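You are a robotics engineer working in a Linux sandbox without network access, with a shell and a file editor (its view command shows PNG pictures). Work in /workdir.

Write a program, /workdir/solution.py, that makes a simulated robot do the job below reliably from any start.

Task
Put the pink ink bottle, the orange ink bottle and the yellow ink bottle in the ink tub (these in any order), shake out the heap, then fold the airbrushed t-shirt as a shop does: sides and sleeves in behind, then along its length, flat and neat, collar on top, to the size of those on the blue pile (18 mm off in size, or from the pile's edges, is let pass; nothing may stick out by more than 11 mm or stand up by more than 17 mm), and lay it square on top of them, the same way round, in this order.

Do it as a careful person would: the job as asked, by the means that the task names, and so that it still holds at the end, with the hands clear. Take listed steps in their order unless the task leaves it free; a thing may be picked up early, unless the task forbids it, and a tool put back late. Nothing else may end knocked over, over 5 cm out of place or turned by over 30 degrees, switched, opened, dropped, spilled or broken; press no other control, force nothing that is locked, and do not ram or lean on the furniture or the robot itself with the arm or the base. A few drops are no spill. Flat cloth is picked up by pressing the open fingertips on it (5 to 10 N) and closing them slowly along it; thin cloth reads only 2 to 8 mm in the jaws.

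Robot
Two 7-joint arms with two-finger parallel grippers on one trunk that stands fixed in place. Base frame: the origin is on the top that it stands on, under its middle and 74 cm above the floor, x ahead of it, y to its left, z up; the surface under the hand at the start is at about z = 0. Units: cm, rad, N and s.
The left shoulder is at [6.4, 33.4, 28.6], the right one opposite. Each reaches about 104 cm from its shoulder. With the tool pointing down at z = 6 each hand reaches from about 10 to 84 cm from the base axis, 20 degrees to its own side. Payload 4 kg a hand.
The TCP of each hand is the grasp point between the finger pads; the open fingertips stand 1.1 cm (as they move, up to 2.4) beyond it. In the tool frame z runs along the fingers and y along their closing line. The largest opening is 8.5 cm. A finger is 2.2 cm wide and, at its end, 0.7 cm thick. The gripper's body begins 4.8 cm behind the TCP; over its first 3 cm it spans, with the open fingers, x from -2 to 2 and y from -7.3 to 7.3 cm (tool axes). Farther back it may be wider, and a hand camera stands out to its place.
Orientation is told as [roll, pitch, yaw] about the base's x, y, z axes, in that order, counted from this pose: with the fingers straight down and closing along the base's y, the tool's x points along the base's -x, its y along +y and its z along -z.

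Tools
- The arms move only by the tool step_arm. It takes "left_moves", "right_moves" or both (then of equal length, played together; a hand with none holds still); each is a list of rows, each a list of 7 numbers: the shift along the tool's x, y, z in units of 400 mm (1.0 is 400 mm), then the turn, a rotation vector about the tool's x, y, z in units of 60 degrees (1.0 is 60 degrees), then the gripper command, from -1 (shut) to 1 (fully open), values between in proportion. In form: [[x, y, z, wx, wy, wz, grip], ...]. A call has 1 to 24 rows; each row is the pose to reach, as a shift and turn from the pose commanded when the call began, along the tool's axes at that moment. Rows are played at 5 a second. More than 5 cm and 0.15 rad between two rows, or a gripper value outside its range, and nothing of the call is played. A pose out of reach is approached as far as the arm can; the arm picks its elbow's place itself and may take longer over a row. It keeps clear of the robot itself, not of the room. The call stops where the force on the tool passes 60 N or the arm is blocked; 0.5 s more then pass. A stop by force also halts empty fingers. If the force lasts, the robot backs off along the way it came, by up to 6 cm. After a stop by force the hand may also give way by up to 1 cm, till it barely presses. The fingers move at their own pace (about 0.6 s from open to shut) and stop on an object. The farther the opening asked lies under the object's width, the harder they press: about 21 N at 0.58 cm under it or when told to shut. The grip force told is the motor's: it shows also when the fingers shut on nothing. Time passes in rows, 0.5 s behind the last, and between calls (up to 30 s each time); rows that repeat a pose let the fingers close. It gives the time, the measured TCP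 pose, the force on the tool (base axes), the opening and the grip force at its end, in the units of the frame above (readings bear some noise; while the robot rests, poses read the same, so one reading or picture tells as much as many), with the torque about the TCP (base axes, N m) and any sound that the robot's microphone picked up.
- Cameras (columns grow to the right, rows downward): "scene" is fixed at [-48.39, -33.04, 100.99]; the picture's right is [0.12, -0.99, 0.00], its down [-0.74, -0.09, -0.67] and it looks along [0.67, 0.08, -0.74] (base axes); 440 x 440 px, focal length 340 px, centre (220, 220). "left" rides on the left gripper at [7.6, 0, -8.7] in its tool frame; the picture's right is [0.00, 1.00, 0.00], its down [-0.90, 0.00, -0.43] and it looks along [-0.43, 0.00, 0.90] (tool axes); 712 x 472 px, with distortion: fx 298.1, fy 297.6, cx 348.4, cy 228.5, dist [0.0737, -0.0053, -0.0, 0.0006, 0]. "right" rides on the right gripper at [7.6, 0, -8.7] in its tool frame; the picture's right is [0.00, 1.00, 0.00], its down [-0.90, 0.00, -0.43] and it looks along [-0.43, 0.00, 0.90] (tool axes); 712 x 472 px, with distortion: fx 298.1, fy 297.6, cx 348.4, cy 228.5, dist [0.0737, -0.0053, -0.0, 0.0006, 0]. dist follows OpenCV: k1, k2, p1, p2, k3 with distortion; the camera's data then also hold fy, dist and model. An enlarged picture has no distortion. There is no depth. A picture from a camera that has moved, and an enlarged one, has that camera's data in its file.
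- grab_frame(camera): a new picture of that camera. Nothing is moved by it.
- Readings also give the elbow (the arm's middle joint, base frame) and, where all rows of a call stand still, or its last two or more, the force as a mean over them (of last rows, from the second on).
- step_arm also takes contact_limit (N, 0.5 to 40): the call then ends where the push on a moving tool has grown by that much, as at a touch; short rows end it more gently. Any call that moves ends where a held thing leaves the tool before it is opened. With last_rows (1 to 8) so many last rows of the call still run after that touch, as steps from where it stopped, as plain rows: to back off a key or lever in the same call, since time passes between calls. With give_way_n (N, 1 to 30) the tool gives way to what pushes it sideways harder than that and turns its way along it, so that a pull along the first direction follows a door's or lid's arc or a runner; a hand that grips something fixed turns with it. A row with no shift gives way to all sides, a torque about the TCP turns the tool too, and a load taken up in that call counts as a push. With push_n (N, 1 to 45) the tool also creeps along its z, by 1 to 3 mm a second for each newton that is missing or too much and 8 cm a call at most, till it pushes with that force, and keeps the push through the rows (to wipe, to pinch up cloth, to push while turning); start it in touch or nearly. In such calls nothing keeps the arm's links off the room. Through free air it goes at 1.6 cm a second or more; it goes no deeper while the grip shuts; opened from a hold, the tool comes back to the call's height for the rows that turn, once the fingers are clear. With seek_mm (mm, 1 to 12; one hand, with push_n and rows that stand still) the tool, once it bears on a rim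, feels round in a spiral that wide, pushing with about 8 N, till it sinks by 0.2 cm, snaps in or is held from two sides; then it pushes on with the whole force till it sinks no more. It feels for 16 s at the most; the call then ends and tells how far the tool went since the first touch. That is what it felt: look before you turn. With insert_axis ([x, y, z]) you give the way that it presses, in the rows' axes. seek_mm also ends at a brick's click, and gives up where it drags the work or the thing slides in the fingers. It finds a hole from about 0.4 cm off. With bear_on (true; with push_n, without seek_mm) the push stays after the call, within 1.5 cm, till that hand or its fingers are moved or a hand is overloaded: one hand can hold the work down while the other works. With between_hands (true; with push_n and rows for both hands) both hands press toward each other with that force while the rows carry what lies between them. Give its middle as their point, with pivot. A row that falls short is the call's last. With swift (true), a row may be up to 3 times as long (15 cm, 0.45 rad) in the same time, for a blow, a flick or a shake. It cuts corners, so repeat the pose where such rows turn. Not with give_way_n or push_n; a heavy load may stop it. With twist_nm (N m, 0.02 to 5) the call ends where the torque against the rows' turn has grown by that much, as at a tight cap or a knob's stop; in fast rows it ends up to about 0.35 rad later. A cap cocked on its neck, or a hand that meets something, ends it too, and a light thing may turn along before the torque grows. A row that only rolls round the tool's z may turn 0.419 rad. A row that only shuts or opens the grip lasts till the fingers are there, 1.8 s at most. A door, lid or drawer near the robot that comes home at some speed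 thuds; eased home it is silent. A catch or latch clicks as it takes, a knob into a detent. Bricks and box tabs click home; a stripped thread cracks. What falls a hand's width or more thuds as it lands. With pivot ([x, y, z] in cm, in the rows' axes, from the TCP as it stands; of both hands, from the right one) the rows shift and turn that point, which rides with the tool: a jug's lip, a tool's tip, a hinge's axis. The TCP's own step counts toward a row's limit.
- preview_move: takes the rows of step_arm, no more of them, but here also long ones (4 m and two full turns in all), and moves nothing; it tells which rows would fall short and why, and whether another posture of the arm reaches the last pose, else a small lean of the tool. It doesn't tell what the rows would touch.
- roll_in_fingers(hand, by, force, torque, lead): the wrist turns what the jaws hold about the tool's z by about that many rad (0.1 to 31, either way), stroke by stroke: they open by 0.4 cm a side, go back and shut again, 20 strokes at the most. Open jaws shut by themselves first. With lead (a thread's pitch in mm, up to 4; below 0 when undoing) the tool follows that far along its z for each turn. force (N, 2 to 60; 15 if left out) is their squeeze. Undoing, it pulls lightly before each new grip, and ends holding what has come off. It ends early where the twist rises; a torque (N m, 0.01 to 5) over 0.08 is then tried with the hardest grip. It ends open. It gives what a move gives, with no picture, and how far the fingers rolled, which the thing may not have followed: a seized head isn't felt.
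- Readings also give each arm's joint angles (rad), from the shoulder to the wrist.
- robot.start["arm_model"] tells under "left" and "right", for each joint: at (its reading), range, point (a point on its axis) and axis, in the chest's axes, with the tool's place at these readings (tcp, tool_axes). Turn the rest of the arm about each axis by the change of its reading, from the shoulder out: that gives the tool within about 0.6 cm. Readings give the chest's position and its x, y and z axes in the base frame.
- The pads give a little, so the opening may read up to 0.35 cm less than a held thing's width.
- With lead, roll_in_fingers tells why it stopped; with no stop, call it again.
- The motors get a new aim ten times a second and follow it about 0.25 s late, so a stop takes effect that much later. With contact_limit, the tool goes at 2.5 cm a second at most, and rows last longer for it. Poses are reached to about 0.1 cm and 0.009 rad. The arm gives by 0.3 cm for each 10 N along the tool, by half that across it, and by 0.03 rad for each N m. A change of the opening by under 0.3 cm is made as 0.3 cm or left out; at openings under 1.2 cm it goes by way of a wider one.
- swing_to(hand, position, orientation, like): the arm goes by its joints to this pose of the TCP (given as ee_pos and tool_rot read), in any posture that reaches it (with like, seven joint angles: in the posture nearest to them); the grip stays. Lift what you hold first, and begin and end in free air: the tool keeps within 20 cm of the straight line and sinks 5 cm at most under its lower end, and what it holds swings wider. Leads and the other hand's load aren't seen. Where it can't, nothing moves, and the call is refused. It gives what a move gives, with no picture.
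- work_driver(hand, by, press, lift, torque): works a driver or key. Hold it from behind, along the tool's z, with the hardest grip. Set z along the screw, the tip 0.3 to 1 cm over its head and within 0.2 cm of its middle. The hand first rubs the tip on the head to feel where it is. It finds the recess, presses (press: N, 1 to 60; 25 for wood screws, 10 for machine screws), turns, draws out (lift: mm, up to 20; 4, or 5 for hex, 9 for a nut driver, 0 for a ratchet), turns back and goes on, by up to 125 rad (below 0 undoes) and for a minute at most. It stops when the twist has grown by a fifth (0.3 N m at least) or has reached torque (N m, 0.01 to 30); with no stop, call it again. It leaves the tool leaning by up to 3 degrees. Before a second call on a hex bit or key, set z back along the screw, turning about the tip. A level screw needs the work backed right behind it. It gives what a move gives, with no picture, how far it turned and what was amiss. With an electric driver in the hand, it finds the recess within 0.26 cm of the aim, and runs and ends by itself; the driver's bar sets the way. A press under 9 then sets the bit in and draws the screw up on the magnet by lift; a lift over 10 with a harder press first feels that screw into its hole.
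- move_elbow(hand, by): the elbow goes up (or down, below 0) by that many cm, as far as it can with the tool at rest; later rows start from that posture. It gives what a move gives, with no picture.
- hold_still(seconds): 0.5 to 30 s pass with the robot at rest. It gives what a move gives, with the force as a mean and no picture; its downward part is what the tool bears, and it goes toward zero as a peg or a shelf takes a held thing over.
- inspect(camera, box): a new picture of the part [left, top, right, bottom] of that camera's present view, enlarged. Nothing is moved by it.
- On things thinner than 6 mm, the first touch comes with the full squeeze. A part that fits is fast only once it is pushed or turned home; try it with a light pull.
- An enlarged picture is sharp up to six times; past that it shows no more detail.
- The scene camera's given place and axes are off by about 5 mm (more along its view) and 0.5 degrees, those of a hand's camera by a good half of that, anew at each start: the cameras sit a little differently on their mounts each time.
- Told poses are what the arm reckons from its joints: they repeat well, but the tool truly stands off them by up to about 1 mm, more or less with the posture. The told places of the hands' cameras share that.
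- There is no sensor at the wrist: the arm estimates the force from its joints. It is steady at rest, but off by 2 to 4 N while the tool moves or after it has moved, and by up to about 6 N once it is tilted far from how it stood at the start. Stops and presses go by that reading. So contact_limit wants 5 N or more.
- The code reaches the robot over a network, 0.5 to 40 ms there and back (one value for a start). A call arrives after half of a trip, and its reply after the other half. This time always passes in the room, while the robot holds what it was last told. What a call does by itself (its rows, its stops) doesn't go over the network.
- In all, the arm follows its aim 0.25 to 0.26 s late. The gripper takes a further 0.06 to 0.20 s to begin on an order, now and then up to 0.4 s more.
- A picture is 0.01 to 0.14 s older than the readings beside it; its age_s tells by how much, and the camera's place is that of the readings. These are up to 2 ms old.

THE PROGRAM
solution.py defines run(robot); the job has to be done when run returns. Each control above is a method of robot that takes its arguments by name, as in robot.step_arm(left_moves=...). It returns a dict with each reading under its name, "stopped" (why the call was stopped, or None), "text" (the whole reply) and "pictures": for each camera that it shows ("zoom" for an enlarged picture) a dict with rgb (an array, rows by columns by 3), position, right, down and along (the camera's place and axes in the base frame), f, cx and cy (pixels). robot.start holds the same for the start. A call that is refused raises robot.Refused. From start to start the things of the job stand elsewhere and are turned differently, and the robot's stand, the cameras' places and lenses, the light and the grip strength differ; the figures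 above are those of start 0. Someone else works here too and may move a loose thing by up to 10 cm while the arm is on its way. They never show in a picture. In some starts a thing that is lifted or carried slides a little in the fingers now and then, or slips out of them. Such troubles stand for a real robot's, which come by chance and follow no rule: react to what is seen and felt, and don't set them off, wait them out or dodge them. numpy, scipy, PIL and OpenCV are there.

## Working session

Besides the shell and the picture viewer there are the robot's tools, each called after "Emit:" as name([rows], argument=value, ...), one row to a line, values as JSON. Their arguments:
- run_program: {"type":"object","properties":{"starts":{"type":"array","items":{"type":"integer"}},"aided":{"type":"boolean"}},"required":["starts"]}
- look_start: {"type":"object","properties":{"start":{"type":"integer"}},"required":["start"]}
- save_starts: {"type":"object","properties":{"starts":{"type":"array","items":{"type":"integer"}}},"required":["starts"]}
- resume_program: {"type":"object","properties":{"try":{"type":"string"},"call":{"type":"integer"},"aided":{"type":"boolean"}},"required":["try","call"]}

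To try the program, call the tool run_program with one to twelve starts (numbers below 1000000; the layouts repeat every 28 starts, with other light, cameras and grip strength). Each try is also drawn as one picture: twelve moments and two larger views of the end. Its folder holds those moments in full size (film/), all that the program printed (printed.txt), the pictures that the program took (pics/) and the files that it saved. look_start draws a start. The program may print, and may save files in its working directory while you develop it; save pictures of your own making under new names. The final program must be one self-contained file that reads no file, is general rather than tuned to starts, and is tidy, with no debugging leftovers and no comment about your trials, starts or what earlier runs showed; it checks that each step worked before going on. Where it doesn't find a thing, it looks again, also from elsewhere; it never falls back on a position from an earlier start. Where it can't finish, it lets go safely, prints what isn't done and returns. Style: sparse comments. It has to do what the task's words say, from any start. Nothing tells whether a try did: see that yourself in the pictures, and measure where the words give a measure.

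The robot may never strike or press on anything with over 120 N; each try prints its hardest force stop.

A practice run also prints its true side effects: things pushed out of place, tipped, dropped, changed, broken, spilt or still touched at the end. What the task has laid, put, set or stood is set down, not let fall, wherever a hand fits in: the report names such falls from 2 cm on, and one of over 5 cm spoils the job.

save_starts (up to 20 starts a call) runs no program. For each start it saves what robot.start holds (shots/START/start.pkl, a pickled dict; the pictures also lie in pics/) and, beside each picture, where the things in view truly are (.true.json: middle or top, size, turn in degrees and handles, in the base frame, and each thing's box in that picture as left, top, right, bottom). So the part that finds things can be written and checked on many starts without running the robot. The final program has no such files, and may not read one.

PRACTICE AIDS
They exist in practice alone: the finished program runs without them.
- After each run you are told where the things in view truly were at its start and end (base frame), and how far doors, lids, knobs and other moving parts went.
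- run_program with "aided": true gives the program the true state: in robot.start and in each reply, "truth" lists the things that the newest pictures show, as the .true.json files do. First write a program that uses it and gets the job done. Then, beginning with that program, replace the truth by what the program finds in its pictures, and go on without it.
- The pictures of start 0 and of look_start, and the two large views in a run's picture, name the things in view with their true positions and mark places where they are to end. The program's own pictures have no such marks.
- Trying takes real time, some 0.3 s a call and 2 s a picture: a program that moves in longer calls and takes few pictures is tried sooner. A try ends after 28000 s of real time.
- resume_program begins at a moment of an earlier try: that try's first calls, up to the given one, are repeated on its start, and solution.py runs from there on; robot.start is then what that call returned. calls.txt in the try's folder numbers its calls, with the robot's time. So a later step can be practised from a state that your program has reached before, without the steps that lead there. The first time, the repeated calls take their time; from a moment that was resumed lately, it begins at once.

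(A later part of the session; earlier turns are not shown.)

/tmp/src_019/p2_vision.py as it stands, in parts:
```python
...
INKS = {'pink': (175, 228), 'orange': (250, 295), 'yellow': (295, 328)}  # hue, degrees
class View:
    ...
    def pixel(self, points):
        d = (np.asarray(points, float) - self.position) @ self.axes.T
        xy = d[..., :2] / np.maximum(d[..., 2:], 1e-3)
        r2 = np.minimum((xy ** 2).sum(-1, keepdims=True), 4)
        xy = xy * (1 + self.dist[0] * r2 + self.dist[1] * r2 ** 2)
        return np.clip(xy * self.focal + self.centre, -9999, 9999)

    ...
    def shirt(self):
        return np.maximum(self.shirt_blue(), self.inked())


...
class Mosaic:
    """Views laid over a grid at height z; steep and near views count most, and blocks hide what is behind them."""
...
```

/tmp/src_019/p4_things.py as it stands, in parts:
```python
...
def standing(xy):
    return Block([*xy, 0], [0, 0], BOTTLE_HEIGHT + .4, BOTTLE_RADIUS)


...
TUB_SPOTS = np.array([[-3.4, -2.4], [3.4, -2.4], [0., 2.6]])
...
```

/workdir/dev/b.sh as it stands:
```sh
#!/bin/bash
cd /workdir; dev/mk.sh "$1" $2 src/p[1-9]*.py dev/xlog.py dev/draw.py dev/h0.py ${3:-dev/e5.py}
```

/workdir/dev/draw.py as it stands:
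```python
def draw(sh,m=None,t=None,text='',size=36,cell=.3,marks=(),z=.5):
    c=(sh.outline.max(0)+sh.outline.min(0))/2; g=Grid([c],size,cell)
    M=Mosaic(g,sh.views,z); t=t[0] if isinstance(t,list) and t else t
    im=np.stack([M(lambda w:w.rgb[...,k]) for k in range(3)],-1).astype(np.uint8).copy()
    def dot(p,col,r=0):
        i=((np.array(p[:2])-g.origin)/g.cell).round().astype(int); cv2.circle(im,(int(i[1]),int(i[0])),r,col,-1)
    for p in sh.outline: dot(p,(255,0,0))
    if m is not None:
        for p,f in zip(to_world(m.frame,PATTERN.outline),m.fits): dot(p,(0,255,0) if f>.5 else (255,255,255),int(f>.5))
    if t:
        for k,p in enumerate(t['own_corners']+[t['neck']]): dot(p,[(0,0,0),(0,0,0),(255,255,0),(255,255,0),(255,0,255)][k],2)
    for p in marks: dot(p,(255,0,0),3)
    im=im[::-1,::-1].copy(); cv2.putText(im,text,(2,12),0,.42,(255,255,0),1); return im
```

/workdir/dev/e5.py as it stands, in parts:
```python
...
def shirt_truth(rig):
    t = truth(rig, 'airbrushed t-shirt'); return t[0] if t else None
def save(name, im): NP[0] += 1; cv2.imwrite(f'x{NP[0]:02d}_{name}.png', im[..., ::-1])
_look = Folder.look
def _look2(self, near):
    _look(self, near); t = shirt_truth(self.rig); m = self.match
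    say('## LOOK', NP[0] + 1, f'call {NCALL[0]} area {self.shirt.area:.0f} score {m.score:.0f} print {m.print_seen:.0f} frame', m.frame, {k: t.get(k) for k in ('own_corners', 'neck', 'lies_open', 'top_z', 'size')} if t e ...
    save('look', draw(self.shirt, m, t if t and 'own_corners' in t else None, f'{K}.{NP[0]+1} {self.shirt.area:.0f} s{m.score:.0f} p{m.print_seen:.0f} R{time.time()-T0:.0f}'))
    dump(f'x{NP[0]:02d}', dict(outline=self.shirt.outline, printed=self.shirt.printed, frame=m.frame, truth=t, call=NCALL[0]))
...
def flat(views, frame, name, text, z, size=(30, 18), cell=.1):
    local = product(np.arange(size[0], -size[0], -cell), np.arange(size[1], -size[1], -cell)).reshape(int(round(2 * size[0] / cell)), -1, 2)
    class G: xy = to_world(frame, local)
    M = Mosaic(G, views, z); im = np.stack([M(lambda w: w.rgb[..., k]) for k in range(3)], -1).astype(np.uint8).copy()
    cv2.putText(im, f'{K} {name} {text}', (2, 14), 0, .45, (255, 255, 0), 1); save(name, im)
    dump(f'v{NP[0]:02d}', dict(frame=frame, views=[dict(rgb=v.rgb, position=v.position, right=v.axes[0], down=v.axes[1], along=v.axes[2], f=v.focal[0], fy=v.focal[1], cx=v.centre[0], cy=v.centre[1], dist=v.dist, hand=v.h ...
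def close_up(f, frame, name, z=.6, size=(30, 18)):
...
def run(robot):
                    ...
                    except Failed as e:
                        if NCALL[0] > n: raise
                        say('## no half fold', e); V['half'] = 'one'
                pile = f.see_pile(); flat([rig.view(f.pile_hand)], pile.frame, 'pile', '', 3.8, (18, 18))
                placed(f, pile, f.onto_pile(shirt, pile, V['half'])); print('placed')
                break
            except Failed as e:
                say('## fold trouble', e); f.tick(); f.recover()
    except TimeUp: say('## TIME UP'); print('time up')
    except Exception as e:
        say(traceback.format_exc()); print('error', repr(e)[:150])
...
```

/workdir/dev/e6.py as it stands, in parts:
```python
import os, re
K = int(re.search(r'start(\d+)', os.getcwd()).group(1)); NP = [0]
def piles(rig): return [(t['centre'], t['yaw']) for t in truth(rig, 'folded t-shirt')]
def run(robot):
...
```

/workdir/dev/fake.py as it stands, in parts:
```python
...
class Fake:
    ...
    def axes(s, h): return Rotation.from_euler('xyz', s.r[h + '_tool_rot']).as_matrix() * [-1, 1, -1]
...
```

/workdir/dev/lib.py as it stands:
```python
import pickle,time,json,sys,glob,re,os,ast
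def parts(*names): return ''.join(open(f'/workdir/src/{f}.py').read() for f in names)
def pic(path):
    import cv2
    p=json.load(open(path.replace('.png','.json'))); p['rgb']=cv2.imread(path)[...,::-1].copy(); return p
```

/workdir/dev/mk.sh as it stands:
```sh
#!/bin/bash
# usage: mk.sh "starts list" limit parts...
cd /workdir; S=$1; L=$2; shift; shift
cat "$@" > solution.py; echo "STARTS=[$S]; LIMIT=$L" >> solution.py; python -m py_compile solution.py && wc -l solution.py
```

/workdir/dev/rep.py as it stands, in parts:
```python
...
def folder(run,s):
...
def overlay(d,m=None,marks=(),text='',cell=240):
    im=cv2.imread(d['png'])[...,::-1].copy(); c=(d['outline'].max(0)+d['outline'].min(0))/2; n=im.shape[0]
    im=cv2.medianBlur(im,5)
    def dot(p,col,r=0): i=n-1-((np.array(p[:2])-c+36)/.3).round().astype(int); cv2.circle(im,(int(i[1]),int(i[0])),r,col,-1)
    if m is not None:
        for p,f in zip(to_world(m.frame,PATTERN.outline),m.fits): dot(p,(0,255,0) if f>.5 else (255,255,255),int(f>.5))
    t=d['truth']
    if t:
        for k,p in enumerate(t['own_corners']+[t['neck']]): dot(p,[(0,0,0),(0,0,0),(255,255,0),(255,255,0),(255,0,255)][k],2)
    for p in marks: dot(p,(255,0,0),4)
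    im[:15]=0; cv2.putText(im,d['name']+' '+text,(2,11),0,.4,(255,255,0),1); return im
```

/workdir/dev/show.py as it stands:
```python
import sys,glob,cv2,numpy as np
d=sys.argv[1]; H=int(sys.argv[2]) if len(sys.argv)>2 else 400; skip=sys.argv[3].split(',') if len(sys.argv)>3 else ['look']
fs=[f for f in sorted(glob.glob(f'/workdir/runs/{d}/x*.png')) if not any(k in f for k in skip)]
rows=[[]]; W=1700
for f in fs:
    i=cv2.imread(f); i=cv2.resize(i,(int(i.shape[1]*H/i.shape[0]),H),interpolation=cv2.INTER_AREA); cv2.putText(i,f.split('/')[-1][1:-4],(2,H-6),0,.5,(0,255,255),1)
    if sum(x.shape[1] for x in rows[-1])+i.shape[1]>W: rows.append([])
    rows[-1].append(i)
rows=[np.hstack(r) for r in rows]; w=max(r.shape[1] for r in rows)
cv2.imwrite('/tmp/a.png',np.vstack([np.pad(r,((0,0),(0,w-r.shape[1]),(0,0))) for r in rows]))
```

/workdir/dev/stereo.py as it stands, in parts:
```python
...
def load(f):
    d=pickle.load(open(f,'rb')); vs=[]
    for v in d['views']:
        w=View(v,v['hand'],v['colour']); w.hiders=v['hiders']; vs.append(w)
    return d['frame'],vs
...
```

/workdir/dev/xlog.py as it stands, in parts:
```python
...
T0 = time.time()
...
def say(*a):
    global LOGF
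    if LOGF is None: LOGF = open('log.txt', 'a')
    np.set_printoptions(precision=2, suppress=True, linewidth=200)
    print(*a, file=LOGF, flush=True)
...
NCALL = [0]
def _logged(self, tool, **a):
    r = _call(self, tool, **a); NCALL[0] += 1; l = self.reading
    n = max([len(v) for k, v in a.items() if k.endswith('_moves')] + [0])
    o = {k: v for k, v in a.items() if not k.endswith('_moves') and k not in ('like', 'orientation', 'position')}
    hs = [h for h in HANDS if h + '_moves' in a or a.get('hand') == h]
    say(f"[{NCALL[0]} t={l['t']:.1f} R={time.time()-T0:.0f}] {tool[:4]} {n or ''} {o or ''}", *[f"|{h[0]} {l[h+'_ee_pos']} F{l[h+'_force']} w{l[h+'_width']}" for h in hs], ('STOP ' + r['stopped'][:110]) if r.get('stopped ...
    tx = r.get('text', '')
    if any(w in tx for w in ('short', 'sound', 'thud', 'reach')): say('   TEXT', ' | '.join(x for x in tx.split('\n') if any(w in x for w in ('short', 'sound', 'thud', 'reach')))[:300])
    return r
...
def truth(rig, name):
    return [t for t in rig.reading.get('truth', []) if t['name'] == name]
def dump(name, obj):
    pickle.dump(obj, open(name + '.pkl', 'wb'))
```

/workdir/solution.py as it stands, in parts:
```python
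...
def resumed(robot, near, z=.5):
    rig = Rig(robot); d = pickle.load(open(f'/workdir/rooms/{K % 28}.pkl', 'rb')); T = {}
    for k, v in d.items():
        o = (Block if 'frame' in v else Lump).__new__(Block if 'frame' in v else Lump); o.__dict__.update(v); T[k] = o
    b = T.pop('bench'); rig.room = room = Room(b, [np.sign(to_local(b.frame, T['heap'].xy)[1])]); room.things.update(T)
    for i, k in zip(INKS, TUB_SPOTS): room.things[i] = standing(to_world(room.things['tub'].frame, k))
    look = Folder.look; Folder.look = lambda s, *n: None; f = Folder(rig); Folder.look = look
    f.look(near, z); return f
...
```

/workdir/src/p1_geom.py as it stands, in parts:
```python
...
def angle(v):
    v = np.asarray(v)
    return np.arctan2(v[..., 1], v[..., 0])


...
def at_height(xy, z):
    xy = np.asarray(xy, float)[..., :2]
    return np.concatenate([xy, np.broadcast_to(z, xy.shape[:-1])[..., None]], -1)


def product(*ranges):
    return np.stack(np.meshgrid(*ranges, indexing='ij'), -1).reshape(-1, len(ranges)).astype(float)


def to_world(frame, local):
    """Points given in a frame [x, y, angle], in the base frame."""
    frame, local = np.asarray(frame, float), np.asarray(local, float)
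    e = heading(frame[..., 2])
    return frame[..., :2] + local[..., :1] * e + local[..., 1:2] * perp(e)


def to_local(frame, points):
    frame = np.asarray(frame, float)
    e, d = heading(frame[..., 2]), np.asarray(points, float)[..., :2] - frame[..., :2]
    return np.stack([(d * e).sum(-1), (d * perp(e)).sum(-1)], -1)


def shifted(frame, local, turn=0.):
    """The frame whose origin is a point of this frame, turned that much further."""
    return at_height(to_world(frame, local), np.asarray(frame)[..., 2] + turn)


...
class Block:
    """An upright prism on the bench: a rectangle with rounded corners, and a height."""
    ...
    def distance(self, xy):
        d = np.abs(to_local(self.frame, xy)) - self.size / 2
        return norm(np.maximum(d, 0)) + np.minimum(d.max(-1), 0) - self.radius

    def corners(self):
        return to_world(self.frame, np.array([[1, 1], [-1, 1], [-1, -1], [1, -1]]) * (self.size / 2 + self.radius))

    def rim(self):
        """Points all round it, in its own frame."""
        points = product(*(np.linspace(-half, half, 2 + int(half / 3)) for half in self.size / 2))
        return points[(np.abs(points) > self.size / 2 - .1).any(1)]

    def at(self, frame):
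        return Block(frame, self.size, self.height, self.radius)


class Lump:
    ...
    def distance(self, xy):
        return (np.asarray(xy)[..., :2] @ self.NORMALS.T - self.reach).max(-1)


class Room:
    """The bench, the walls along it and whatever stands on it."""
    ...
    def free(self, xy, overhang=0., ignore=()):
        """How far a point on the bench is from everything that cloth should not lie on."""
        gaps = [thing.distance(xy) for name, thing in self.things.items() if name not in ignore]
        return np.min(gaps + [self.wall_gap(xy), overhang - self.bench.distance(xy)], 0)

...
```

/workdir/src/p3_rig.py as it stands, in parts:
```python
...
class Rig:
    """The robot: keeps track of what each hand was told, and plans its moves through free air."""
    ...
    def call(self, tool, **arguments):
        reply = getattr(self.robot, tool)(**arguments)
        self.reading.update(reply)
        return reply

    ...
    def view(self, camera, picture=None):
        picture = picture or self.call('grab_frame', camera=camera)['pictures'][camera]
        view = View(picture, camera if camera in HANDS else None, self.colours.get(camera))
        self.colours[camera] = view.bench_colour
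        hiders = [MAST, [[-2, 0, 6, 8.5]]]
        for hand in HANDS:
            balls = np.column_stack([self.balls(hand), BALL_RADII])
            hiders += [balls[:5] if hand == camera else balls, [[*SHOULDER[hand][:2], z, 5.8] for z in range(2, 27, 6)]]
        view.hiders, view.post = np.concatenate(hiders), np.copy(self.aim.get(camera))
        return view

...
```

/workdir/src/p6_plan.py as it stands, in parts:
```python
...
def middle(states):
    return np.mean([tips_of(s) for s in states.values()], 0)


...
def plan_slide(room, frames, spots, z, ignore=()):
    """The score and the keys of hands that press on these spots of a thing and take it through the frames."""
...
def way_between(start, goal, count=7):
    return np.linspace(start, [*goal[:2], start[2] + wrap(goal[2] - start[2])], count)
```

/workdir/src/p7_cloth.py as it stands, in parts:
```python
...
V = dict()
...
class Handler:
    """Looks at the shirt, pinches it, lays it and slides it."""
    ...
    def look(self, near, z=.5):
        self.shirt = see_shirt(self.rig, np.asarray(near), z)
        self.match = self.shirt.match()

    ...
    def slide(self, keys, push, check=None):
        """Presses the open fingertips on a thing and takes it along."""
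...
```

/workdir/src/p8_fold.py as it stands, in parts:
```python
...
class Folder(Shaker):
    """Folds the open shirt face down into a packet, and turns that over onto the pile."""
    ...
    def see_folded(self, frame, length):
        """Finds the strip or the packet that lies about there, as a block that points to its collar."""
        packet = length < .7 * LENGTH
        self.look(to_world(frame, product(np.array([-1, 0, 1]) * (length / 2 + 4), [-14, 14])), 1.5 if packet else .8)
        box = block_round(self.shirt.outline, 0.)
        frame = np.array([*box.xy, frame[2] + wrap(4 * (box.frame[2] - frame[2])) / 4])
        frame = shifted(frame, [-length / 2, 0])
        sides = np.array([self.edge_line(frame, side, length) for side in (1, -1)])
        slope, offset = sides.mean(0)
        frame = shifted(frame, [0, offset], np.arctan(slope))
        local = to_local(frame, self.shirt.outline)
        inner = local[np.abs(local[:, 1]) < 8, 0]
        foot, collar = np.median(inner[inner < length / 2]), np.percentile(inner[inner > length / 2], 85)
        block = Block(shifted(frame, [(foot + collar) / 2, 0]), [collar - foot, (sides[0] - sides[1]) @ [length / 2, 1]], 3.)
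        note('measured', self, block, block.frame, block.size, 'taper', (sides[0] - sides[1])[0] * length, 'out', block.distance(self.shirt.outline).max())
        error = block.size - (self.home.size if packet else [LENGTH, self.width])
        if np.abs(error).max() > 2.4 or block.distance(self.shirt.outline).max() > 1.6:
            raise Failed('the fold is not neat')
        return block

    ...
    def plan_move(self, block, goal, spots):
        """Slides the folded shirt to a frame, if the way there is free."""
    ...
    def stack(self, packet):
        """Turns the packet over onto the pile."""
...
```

```bash
cd /workdir; cp dev/h0.py dev/h0_old.py; cat > dev/h0.py <<'E'
import os, re
class TimeUp(BaseException): pass
K = int(re.search(r'start(\d+)', os.getcwd()).group(1)); NP = [0]; CUR = {}
def shirt_truth(rig):
    t = truth(rig, 'airbrushed t-shirt'); return t[0] if t else None
def save(name, im): NP[0] += 1; cv2.imwrite(f'x{NP[0]:02d}_{name}.png', im[..., ::-1])
def view_data(views):
    return [dict(rgb=v.rgb, position=v.position, right=v.axes[0], down=v.axes[1], along=v.axes[2], f=v.focal[0], fy=v.focal[1], cx=v.centre[0], cy=v.centre[1], dist=v.dist, hand=v.hand, hiders=v.hiders, colour=v.bench_colour) for v in views]
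def flat(views, frame, name, text, z, size=(30, 18), cell=.1, boxes=(), extra=None):
    local = product(np.arange(size[0], -size[0], -cell), np.arange(size[1], -size[1], -cell)).reshape(int(round(2 * size[0] / cell)), -1, 2)
    class G: xy = to_world(frame, local)
    M = Mosaic(G, views, z); im = np.stack([M(lambda w: w.rgb[..., k]) for k in range(3)], -1).astype(np.uint8).copy()
    for pts, col in boxes:
        for p in (size - to_local(frame, np.array(pts))) / cell: cv2.circle(im, (int(p[1]), int(p[0])), 2, col, -1)
    cv2.putText(im, f'{K} {name} {text}', (2, 14), 0, .45, (255, 255, 0), 1); save(name, im)
    dump(f'v{NP[0]:02d}', dict(frame=frame, views=view_data(views), extra=extra))
def zoom(f, xy, z, name, half=70):
    v = f.rig.view('scene'); uv = v.pixel(at_height(xy, z)); b = np.clip([uv[0] - half, uv[1] - half, uv[0] + half, uv[1] + half], 0, 439).astype(int).tolist()
    if b[2] - b[0] > 30 and b[3] - b[1] > 30: save(name, f.rig.call('inspect', camera='scene', box=b)['pictures']['zoom']['rgb'])
def note(*a):
    if a[0] == 'tick':
        if time.time() - T0 > LIMIT: raise TimeUp()
    elif a[0] == 'hang':
        if V.get('hang_pics'):
            s = a[1].rig.aim; zoom(a[1], middle(s), max(s['left'][2], s['right'][2]) / 2, 'hang', 75)
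    elif a[0] == 'measured':
        f, b = a[1:3]; t = shirt_truth(f.rig) or {}
        say('## MEASURED', NCALL[0], *a[3:], 'true', t.get('size'), t.get('top_z'))
        flat([v for v in f.shirt.views if v.hand], b.frame, 'folded', f"{b.size.round(1)} top {t.get('top_z')}", f.shirt.z, (30, 18) if b.size[0] > 35 else (18, 18), boxes=[(b.corners(), (255, 0, 0))])
    elif a[0] == 'pile':
        f, pile, match, views = a[1:]; t = shirt_truth(f.rig) or {}; tp = truth(f.rig, 'folded t-shirt')
        say('## PILE', NCALL[0], pile.frame, pile.size, round(match, 2), [(x['centre'], x['yaw'], x.get('size')) for x in tp])
        on = t and pile.distance(np.array(t['centre'])) < 0
        if on: say('## PLACED top', t.get('top_z'), 'size', t.get('size'), 'corners', to_local(pile.frame, t['corners']).ravel(), 'own', to_local(pile.frame, t['own_corners'] + [t['neck']]).ravel(), [c[2] for c in t['own_corners'] + [t['neck']]])
        flat(views, pile.frame, 'pile', f"top {t.get('top_z') if on else ''}", pile.height - 1.6, (18, 18), boxes=[(pile.corners(), (255, 0, 0))] + ([(t['corners'], (255, 255, 0))] if on else []), extra=dict(shirt=t, pile=tp))
    else:
        say('##', f'R={time.time()-T0:.0f}', f'call {NCALL[0]}', *a)
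_look = Handler.look
def _look2(self, near, z=.5):
    _look(self, near, z); t = shirt_truth(self.rig); m = self.match
    say('## LOOK', NP[0] + 1, f'call {NCALL[0]} R={time.time()-T0:.0f} area {self.shirt.area:.0f} score {m.score:.0f} print {m.print_seen:.0f} frame', m.frame, {k: t.get(k) for k in ('own_corners', 'neck', 'lies_open', 'top_z', 'size')} if t else None)
    save('look', draw(self.shirt, m, t if t and 'own_corners' in t else None, f'{K}.{NP[0]+1} {self.shirt.area:.0f} s{m.score:.0f} p{m.print_seen:.0f} R{time.time()-T0:.0f}'))
    dump(f'x{NP[0]:02d}', dict(outline=self.shirt.outline, printed=self.shirt.printed, frame=m.frame, truth=t, call=NCALL[0]))
Handler.look = _look2
_print = print
def print(*a): say('## PRINT', f'call {NCALL[0]}', *a); _print(*(str(x)[:90] for x in a))
def save_room(room, name='room'):
    dump(name, {k: dict(v.__dict__) for k, v in dict(room.things, bench=room.bench).items()})
def resumed(robot, near=None, z=.5, path=None, quick=False):
    rig = Rig(robot); d = pickle.load(open(path or f'/workdir/rooms/{K % 28}.pkl', 'rb')); T = {}
    for k, v in d.items():
        o = (Block if 'frame' in v else Lump).__new__(Block if 'frame' in v else Lump); o.__dict__.update(v); T[k] = o
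    b = T.pop('bench'); rig.room = room = Room(b, [np.sign(to_local(b.frame, T['heap'].xy)[1])]); room.things.update(T)
    if not path:
        for i, k in zip(INKS, TUB_SPOTS): room.things[i] = standing(to_world(room.things['tub'].frame, k))
    see = Folder.see_pile
    if quick: Folder.see_pile = lambda s, *a: s.room.things['pile']
    f = Folder(rig); Folder.see_pile = see
    if near is not None: f.look(near, z)
    return f
def guarded(body):
    def run(robot):
        try: body(robot)
        except TimeUp: say('## TIME UP'); _print('time up')
        except Exception as e: say(traceback.format_exc()); _print('error', repr(e)[:150])
    return run
E
python - <<'E'
import re
p='/workdir/dev/xlog.py'; s=open(p).read()
s=s.replace("""w{l[h+'_width']}" for h in hs]""","""w{l[h+'_width']} e{np.round(l[h+'_elbow']).astype(int).tolist()}" for h in hs]""")
open(p,'w').write(s)
E
cat > dev/e12.py <<'E'
def body(robot):
    frame = np.array([45.92, -.63, .61]); f = resumed(robot, quick=True)
    strip = f.see_folded(frame, LENGTH)
    for local, turn, spots in (([14, 0], 0., 17), ([-14, -10], 0., 17), ([0, 0], .9, 17), ([0, 0], -.9, 14)):
        goal = shifted(strip.frame, local, turn)
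        try:
            sc, keys = f.plan_move(strip, goal, [[-spots, 0], [spots, 0]])
        except Failed as e:
            say('no', local, turn, e); continue
        say('slide', sc, strip.frame, goal); f.slide(keys, 7., f.check_unmoved)
        strip = f.see_folded(goal, LENGTH)
run = guarded(body)
E
cat > dev/t_a.py <<'E'
import sys; sys.path.insert(0,'/workdir/dev')
from rep import *
rig,f=folder(None,24); T=lambda fr:f'({rig.tab(fr)[0]:.0f},{rig.tab(fr)[1]:.0f},{np.degrees(angle(rig.tab(to_world(fr,[1,0]))-rig.tab(fr))):.0f})'
strip=Block([45.92,-.63,.61],[48.5,21.3],3); print(T(strip.frame))
for local, turn, spots in (([14, 0], 0., 17), ([-14, 0], 0., 17),([0, -10], 0., 17),([0, 10], 0., 17), ([0, 0], .9, 17), ([0, 0], -.9, 17),([0,0],1.5,17)):
    g=shifted(strip.frame, local, turn)
    try: print(local,turn,T(g),f.plan_move(strip,g,[[-spots,0],[spots,0]])[0], f.reach.free(to_world(g,strip.rim())).min())
    except Failed as e: print(local,turn,e)
E
python dev/t_a.py
```

```text
(56,68,170)
[14, 0] 0.0 the shirt cannot be slid there
[-14, 0] 0.0 the shirt cannot be slid there
[0, -10] 0.0 (58,78,170) 0 -11.872224807739258
[0, 10] 0.0 (55,58,170) 0 -0.2854275107383728
[0, 0] 0.9 (56,68,-138) 0 -11.355561256408691
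[0, 0] -0.9 the shirt cannot be slid there
[0, 0] 1.5 (56,68,-104) 0 -13.42177677154541
```

```bash
cd /workdir; cat >> dev/t_a.py <<'E'
for local, turn in (([14,0],0),([10,6],0),([0,16],-.9),([0,20],-.6),([0,20],0)):
    g=shifted(strip.frame, local, turn); fr=way_between(strip.frame,g); print(T(g),f.reach.free(to_world(fr[:, None], strip.rim()), 1.).min(1), plan_slide(f.room,fr,[[-17,0],[17,0]],1.2)[0], [plan_slide(f.room,fr,[[x,0]],1.2)[0] for x in (-17,17)])
print({k:rig.tab(v.xy).round() for k,v in rig.room.things.items()})
E
python dev/t_a.py | tail -6
```

```text
(43,70,170) [-1.  -1.4 -1.8 -2.6 -4.8 -5.2 -4.4] 4.676233972431606 [np.float64(4.990774434734123), np.float64(4.676233972431606)]
(45,64,170) [-1.  -0.3  0.2 -1.7 -3.6 -5.5 -7.4] 0.9505251536650877 [np.float64(4.967470993011995), np.float64(0.9505251536650877)]
(54,52,118) [-1.  -1.5 -1.6 -1.3 -0.4  1.   3. ] -100.70901710180583 [np.float64(4.737640295211384), np.float64(4.8431430367430695)]
(53,48,136) [-1.   0.1 -1.5  1.2  0.9  0.8  0.9] 2.0124756242264397 [np.float64(4.8132143085384325), np.float64(4.892477152597722)]
(53,48,170) [-1.   2.3  1.8  0.7 -0.4  0.3  0.4] 4.7299999999999995 [np.float64(4.986263673715188), np.float64(4.7299999999999995)]
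{'mast': array([90., 34.]), 'left': array([61., 16.]), 'right': array([107.,  63.]), 'rag 3': array([82., 18.]), 'pile': array([17., 57.]), 'tub': array([91., 57.]), 'pink': array([94., 60.]), 'orange': array([87., 59.]), 'yellow': array([92., 54.])}
```

```bash
cd /workdir; cat > dev/e12.py <<'E'
def body(robot):
    frame = np.array([45.92, -.63, .61]); f = resumed(robot, quick=True)
    strip = f.see_folded(frame, LENGTH)
    for local, turn, spots in (([2, 18], 0., 16), ([0, 0], -.6, 16), ([-14, 0], 0., 16), ([12, -14], .6, 13)):
        goal = shifted(strip.frame, local, turn)
        sc, keys = plan_slide(f.room, way_between(strip.frame, goal), [[-spots, 0], [spots, 0]], 1.2)
        say('slide', sc, strip.frame, goal)
        if sc < -20: continue
        f.slide(keys, 7., f.check_unmoved)
        try: strip = f.see_folded(goal, LENGTH)
        except Failed as e: say('bad', e); strip = strip.at(goal)
run = guarded(body)
E
dev/b.sh 24 3000 dev/e12.py
```

```text
2528 solution.py
```

Emit:
resume_program(try="018_start24", call=243, aided=true)

```text
start 24: the program crashed; ended at 569 s after 0 calls; force stops 0; side effects: none; picture: runs/020_start24/film.png
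truly, at the start (base frame, cm): pink ink bottle middle [28.6, -13.3, 5.0], turned 35.0 degrees; ink tub inside top [13.2, -17.6, 0.4], turned 52.0 degrees; orange ink bottle middle [25.0, -8.2, 5.0], turned 24.0 degrees; yellow ink bottle middle [16.5, -1.3, 5.0], turned 59.0 degrees; airbrushed t-shirt middle [42.4, 62.4, 3.2], its own corners (two of the hem, then the upper outer ends) [[43.8, 68.4, 0.2], [41.0, 61.3, 0.1], [32.4, 57.2, 0.8], [35.9, 66.1, 1.3]], the middle of its top edge [31.6, 56.9, 0.4], 19% lying open; folded t-shirt middle [66.2, 34.1, 3.1], turned 56.0 degrees; folded t-shirt middle [64.5, 34.0, 1.0], turned 54.0 degrees
truly, at the end (base frame, cm): pink ink bottle middle [17.4, -16.5, 5.4], turned 23.0 degrees; orange ink bottle middle [11.6, -16.0, 5.4], turned 50.0 degrees; yellow ink bottle middle [13.3, -21.6, 5.4], turned 96.0 degrees; airbrushed t-shirt middle [46.9, -0.4, 0.7], its own corners (two of the hem, then the upper outer ends) [[29.2, -19.9, 1.3], [23.9, -9.2, 0.9], [59.0, 4.5, 2.6], [55.1, 7.0, 1.3]], the middle of its top edge [65.4, 11.3, 0.2], 57% lying open; folded t-shirt middle [66.2, 34.1, 3.1], turned 56.0 degrees; folded t-shirt middle [64.5, 34.0, 1.0], turned 54.0 degrees
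                ~~~~^^^^^^^^^
  File "solution.py", line 2246, in rate_work_place
    score += .5 * min(self.plan_pile_slide(pile, goal.frame)[0] - 3, 0) + .5 * self.plan_pushes(goal, pile.frame)[0]
                                                                               ~~~~~~~~~~~~~~~~^^^^^^^^^^^^^^^^^^
  File "solution.py", line 2308, in plan_pushes
    raise Failed('the pile cannot be pushed back')
<run_path>.Failed: the pile cannot be pushed back

During handling of the above exception, another exception occurred:

Traceback (most recent call last):
  File "solution.py", line 2512, in run
    try: body(robot)
         ~~~~^^^^^^^
  File "solution.py", line 2517, in body
    frame = np.array([45.92, -.63, .61]); f = resumed(robot, quick=True)
                                              ~~~~~~~^^^^^^^^^^^^^^^^^^^
  File "solution.py", line 2507, in resumed
    f = Folder(rig); Folder.see_pile = see
  File "solution.py", line 1972, in __init__
    self.work, self.hand_order = self.plan_work_place()
                                 ~~~~~~~~~~~~~~~~~~~~^^
  File "solution.py", line 2268, in plan_work_place
    plan = best_of(self.rate_work_place, [(pile.at(frames[i]), score[i]) for i in [0, *distinct(frames, score + ease, 14)]])
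  File "solution.py", line 1653, in best_of
    note('unplanned', plan.__name__, choice if len(str(choice)) < 60 else '', trouble)
    ~~~~^^^^^^^^^^^^^^^^^^^^^^^^^^^^^^^^^^^^^^^^^^^^^^^^^^^^^^^^^^^^^^^^^^^^^^^^^^^^^^
  File "solution.py", line 2486, in note
    say('##', f'R={time.time()-T0:.0f}', f'call {NCALL[0]}', *a)
    ~~~^^^^^^^^^^^^^^^^^^^^^^^^^^^^^^^^^^^^^^^^^^^^^^^^^^^^^^^^^
  File "solution.py", line 2420, in say
    print(*a, file=LOGF, flush=True)
    ~~~~~^^^^^^^^^^^^^^^^^^^^^^^^^^^
TypeError: print() got an unexpected keyword argument 'file'

During handling of the above exception, another exception occurred:

Traceback (most recent call last):
  File "solution.py", line 2514, in run
    except Exception as e: say(traceback.format_exc()); _print('error', repr(e)[:150])
                           ~~~^^^^^^^^^^^^^^^^^^^^^^^^
  File "solution.py", line 2420, in say
    print(*a, file=LOGF, flush=True)
    ~~~~~^^^^^^^^^^^^^^^^^^^^^^^^^^^
TypeError: print() got an unexpected keyword argument 'file'
```

```bash
cd /workdir; sed -i 's/^    print(\*a, file=LOGF, flush=True)/    __import__("builtins").print(*a, file=LOGF, flush=True)/' dev/xlog.py; dev/b.sh 24 3000 dev/e12.py; python dev/fake.py 24; tail -5 /tmp/fake_start24/log.txt
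```

```text
2528 solution.py
error Failed('the fold is not neat')
    strip = f.see_folded(frame, LENGTH)
  File "solution.py", line 2133, in see_folded
    raise Failed('the fold is not neat')
Failed: the fold is not neat
```

Emit:
resume_program(try="018_start24", call=243, aided=true)

```text
start 24: the program ran to its end; ended at 698 s after 68 calls; force stops 0; side effects: none; picture: runs/021_start24/film.png
truly, at the start (base frame, cm): pink ink bottle middle [28.6, -13.3, 5.0], turned 35.0 degrees; ink tub inside top [13.2, -17.6, 0.4], turned 52.0 degrees; orange ink bottle middle [25.0, -8.2, 5.0], turned 24.0 degrees; yellow ink bottle middle [16.5, -1.3, 5.0], turned 59.0 degrees; airbrushed t-shirt middle [42.4, 62.4, 3.2], its own corners (two of the hem, then the upper outer ends) [[43.8, 68.4, 0.2], [41.0, 61.3, 0.1], [32.4, 57.2, 0.8], [35.9, 66.1, 1.3]], the middle of its top edge [31.6, 56.9, 0.4], 19% lying open; folded t-shirt middle [66.2, 34.1, 3.1], turned 56.0 degrees; folded t-shirt middle [64.5, 34.0, 1.0], turned 54.0 degrees
truly, at the end (base frame, cm): pink ink bottle middle [17.4, -16.5, 5.4], turned 23.0 degrees; ink tub inside top [13.2, -17.6, 0.4], turned 52.0 degrees; orange ink bottle middle [11.6, -16.0, 5.4], turned 50.0 degrees; yellow ink bottle middle [13.3, -21.6, 5.4], turned 96.0 degrees; airbrushed t-shirt middle [36.7, 2.3, 0.8], its own corners (two of the hem, then the upper outer ends) [[18.2, -10.4, 2.9], [14.7, -7.0, 1.1], [48.9, 6.6, 1.9], [44.9, 9.3, 1.3]], the middle of its top edge [55.1, 13.4, 0.2], 51% lying open; ink tub middle [13.2, -17.6, 2.3], turned 52.0 degrees
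```

```bash
cd /workdir; grep -v '^\[' runs/021_start24/log.txt | cut -c1-260; python dev/show.py 021_start24 600
```

```text
## R=19 call 0 unplanned rate_work_place  the pile cannot be pushed back
## R=19 call 0 work place -3.8149803933237623 [50.87 14.66  2.52] ('right', 'left')
## LOOK 1 call 5 R=46 area 1054 score 59 print 0 frame [22.33 -9.25  0.62] {'own_corners': [[29.2, -19.9, 1.3], [23.9, -9.2, 0.9], [59.0, 4.5, 2.6], [55.1, 7.0, 1.3]], 'neck': [65.4, 11.3, 0.2], 'lies_open': 0.57, 'top_z': 2.8, 'size': None}
## MEASURED 5 [45.9  -0.57  0.6 ] [48.28 22.2 ] taper 0.6666637630662106 out 0.6265324139276807 true None 2.8
slide 4.7299999999999995 [45.9  -0.57  0.6 ] [37.33 15.39  0.6 ]
## LOOK 3 call 19 R=141 area 1018 score 65 print 0 frame [20.34 -3.61  0.56] {'own_corners': [[20.8, -4.1, 1.4], [15.6, 6.6, 0.9], [50.7, 19.8, 2.4], [46.9, 22.4, 1.4]], 'neck': [56.6, 26.6, 0.2], 'lies_open': 0.54, 'top_z': 3.8, 'size': None}
## MEASURED 19 [37.38 14.65  0.57] [47.67 22.11] taper -1.0392857142857124 out 0.5821910311957019 true None 3.8
slide 1.8636799876971848 [37.38 14.65  0.57] [37.38 14.65 -0.03]
## LOOK 5 call 36 R=226 area 1046 score 57 print 0 frame [13.3   8.02 -0.  ] {'own_corners': [[13.4, 8.2, 1.4], [14.8, 19.7, 0.9], [51.4, 11.7, 2.4], [49.6, 16.0, 1.3]], 'neck': [60.5, 14.1, 0.2], 'lies_open': 0.57, 'top_z': 2.6, 'size': None}
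## MEASURED 36 [37.24 14.47  0.02] [47.58 22.42] taper 0.8348083623693334 out 0.5096635798562268 true None 2.6
slide 0.38654605690364097 [37.24 14.47  0.02] [23.24 14.26  0.02]
## LOOK 7 call 49 R=357 area 961 score 48 print 0 frame [46.9  20.83  3.14] {'own_corners': [[0.8, 7.6, 1.0], [1.6, 19.4, 0.8], [37.6, 11.5, 1.8], [36.0, 15.9, 1.4]], 'neck': [46.9, 14.0, 0.2], 'lies_open': 0.56, 'top_z': 3.2, 'size': None}
## MEASURED 49 [26.29 14.37  0.04] [42.46 22.19] taper 1.6592105263157846 out 5.120373112689627 true None 3.2
bad the fold is not neat
slide 1.5698045649261987 [23.24 14.26  0.02] [35.46  0.44  0.62]
## LOOK 9 call 68 R=498 area 971 score 53 print 0 frame [53.45 19.43  3.62] {'own_corners': [[18.2, -10.4, 2.9], [14.7, -7.0, 1.1], [48.9, 6.6, 1.9], [44.9, 9.3, 1.3]], 'neck': [55.1, 13.4, 0.2], 'lies_open': 0.51, 'top_z': 4.1, 'size': None}
## MEASURED 68 [36.11  2.6   0.54] [46.32 21.39] taper 7.669590592334488 out 1.9744711449075538 true None 4.1
bad the fold is not neat
```

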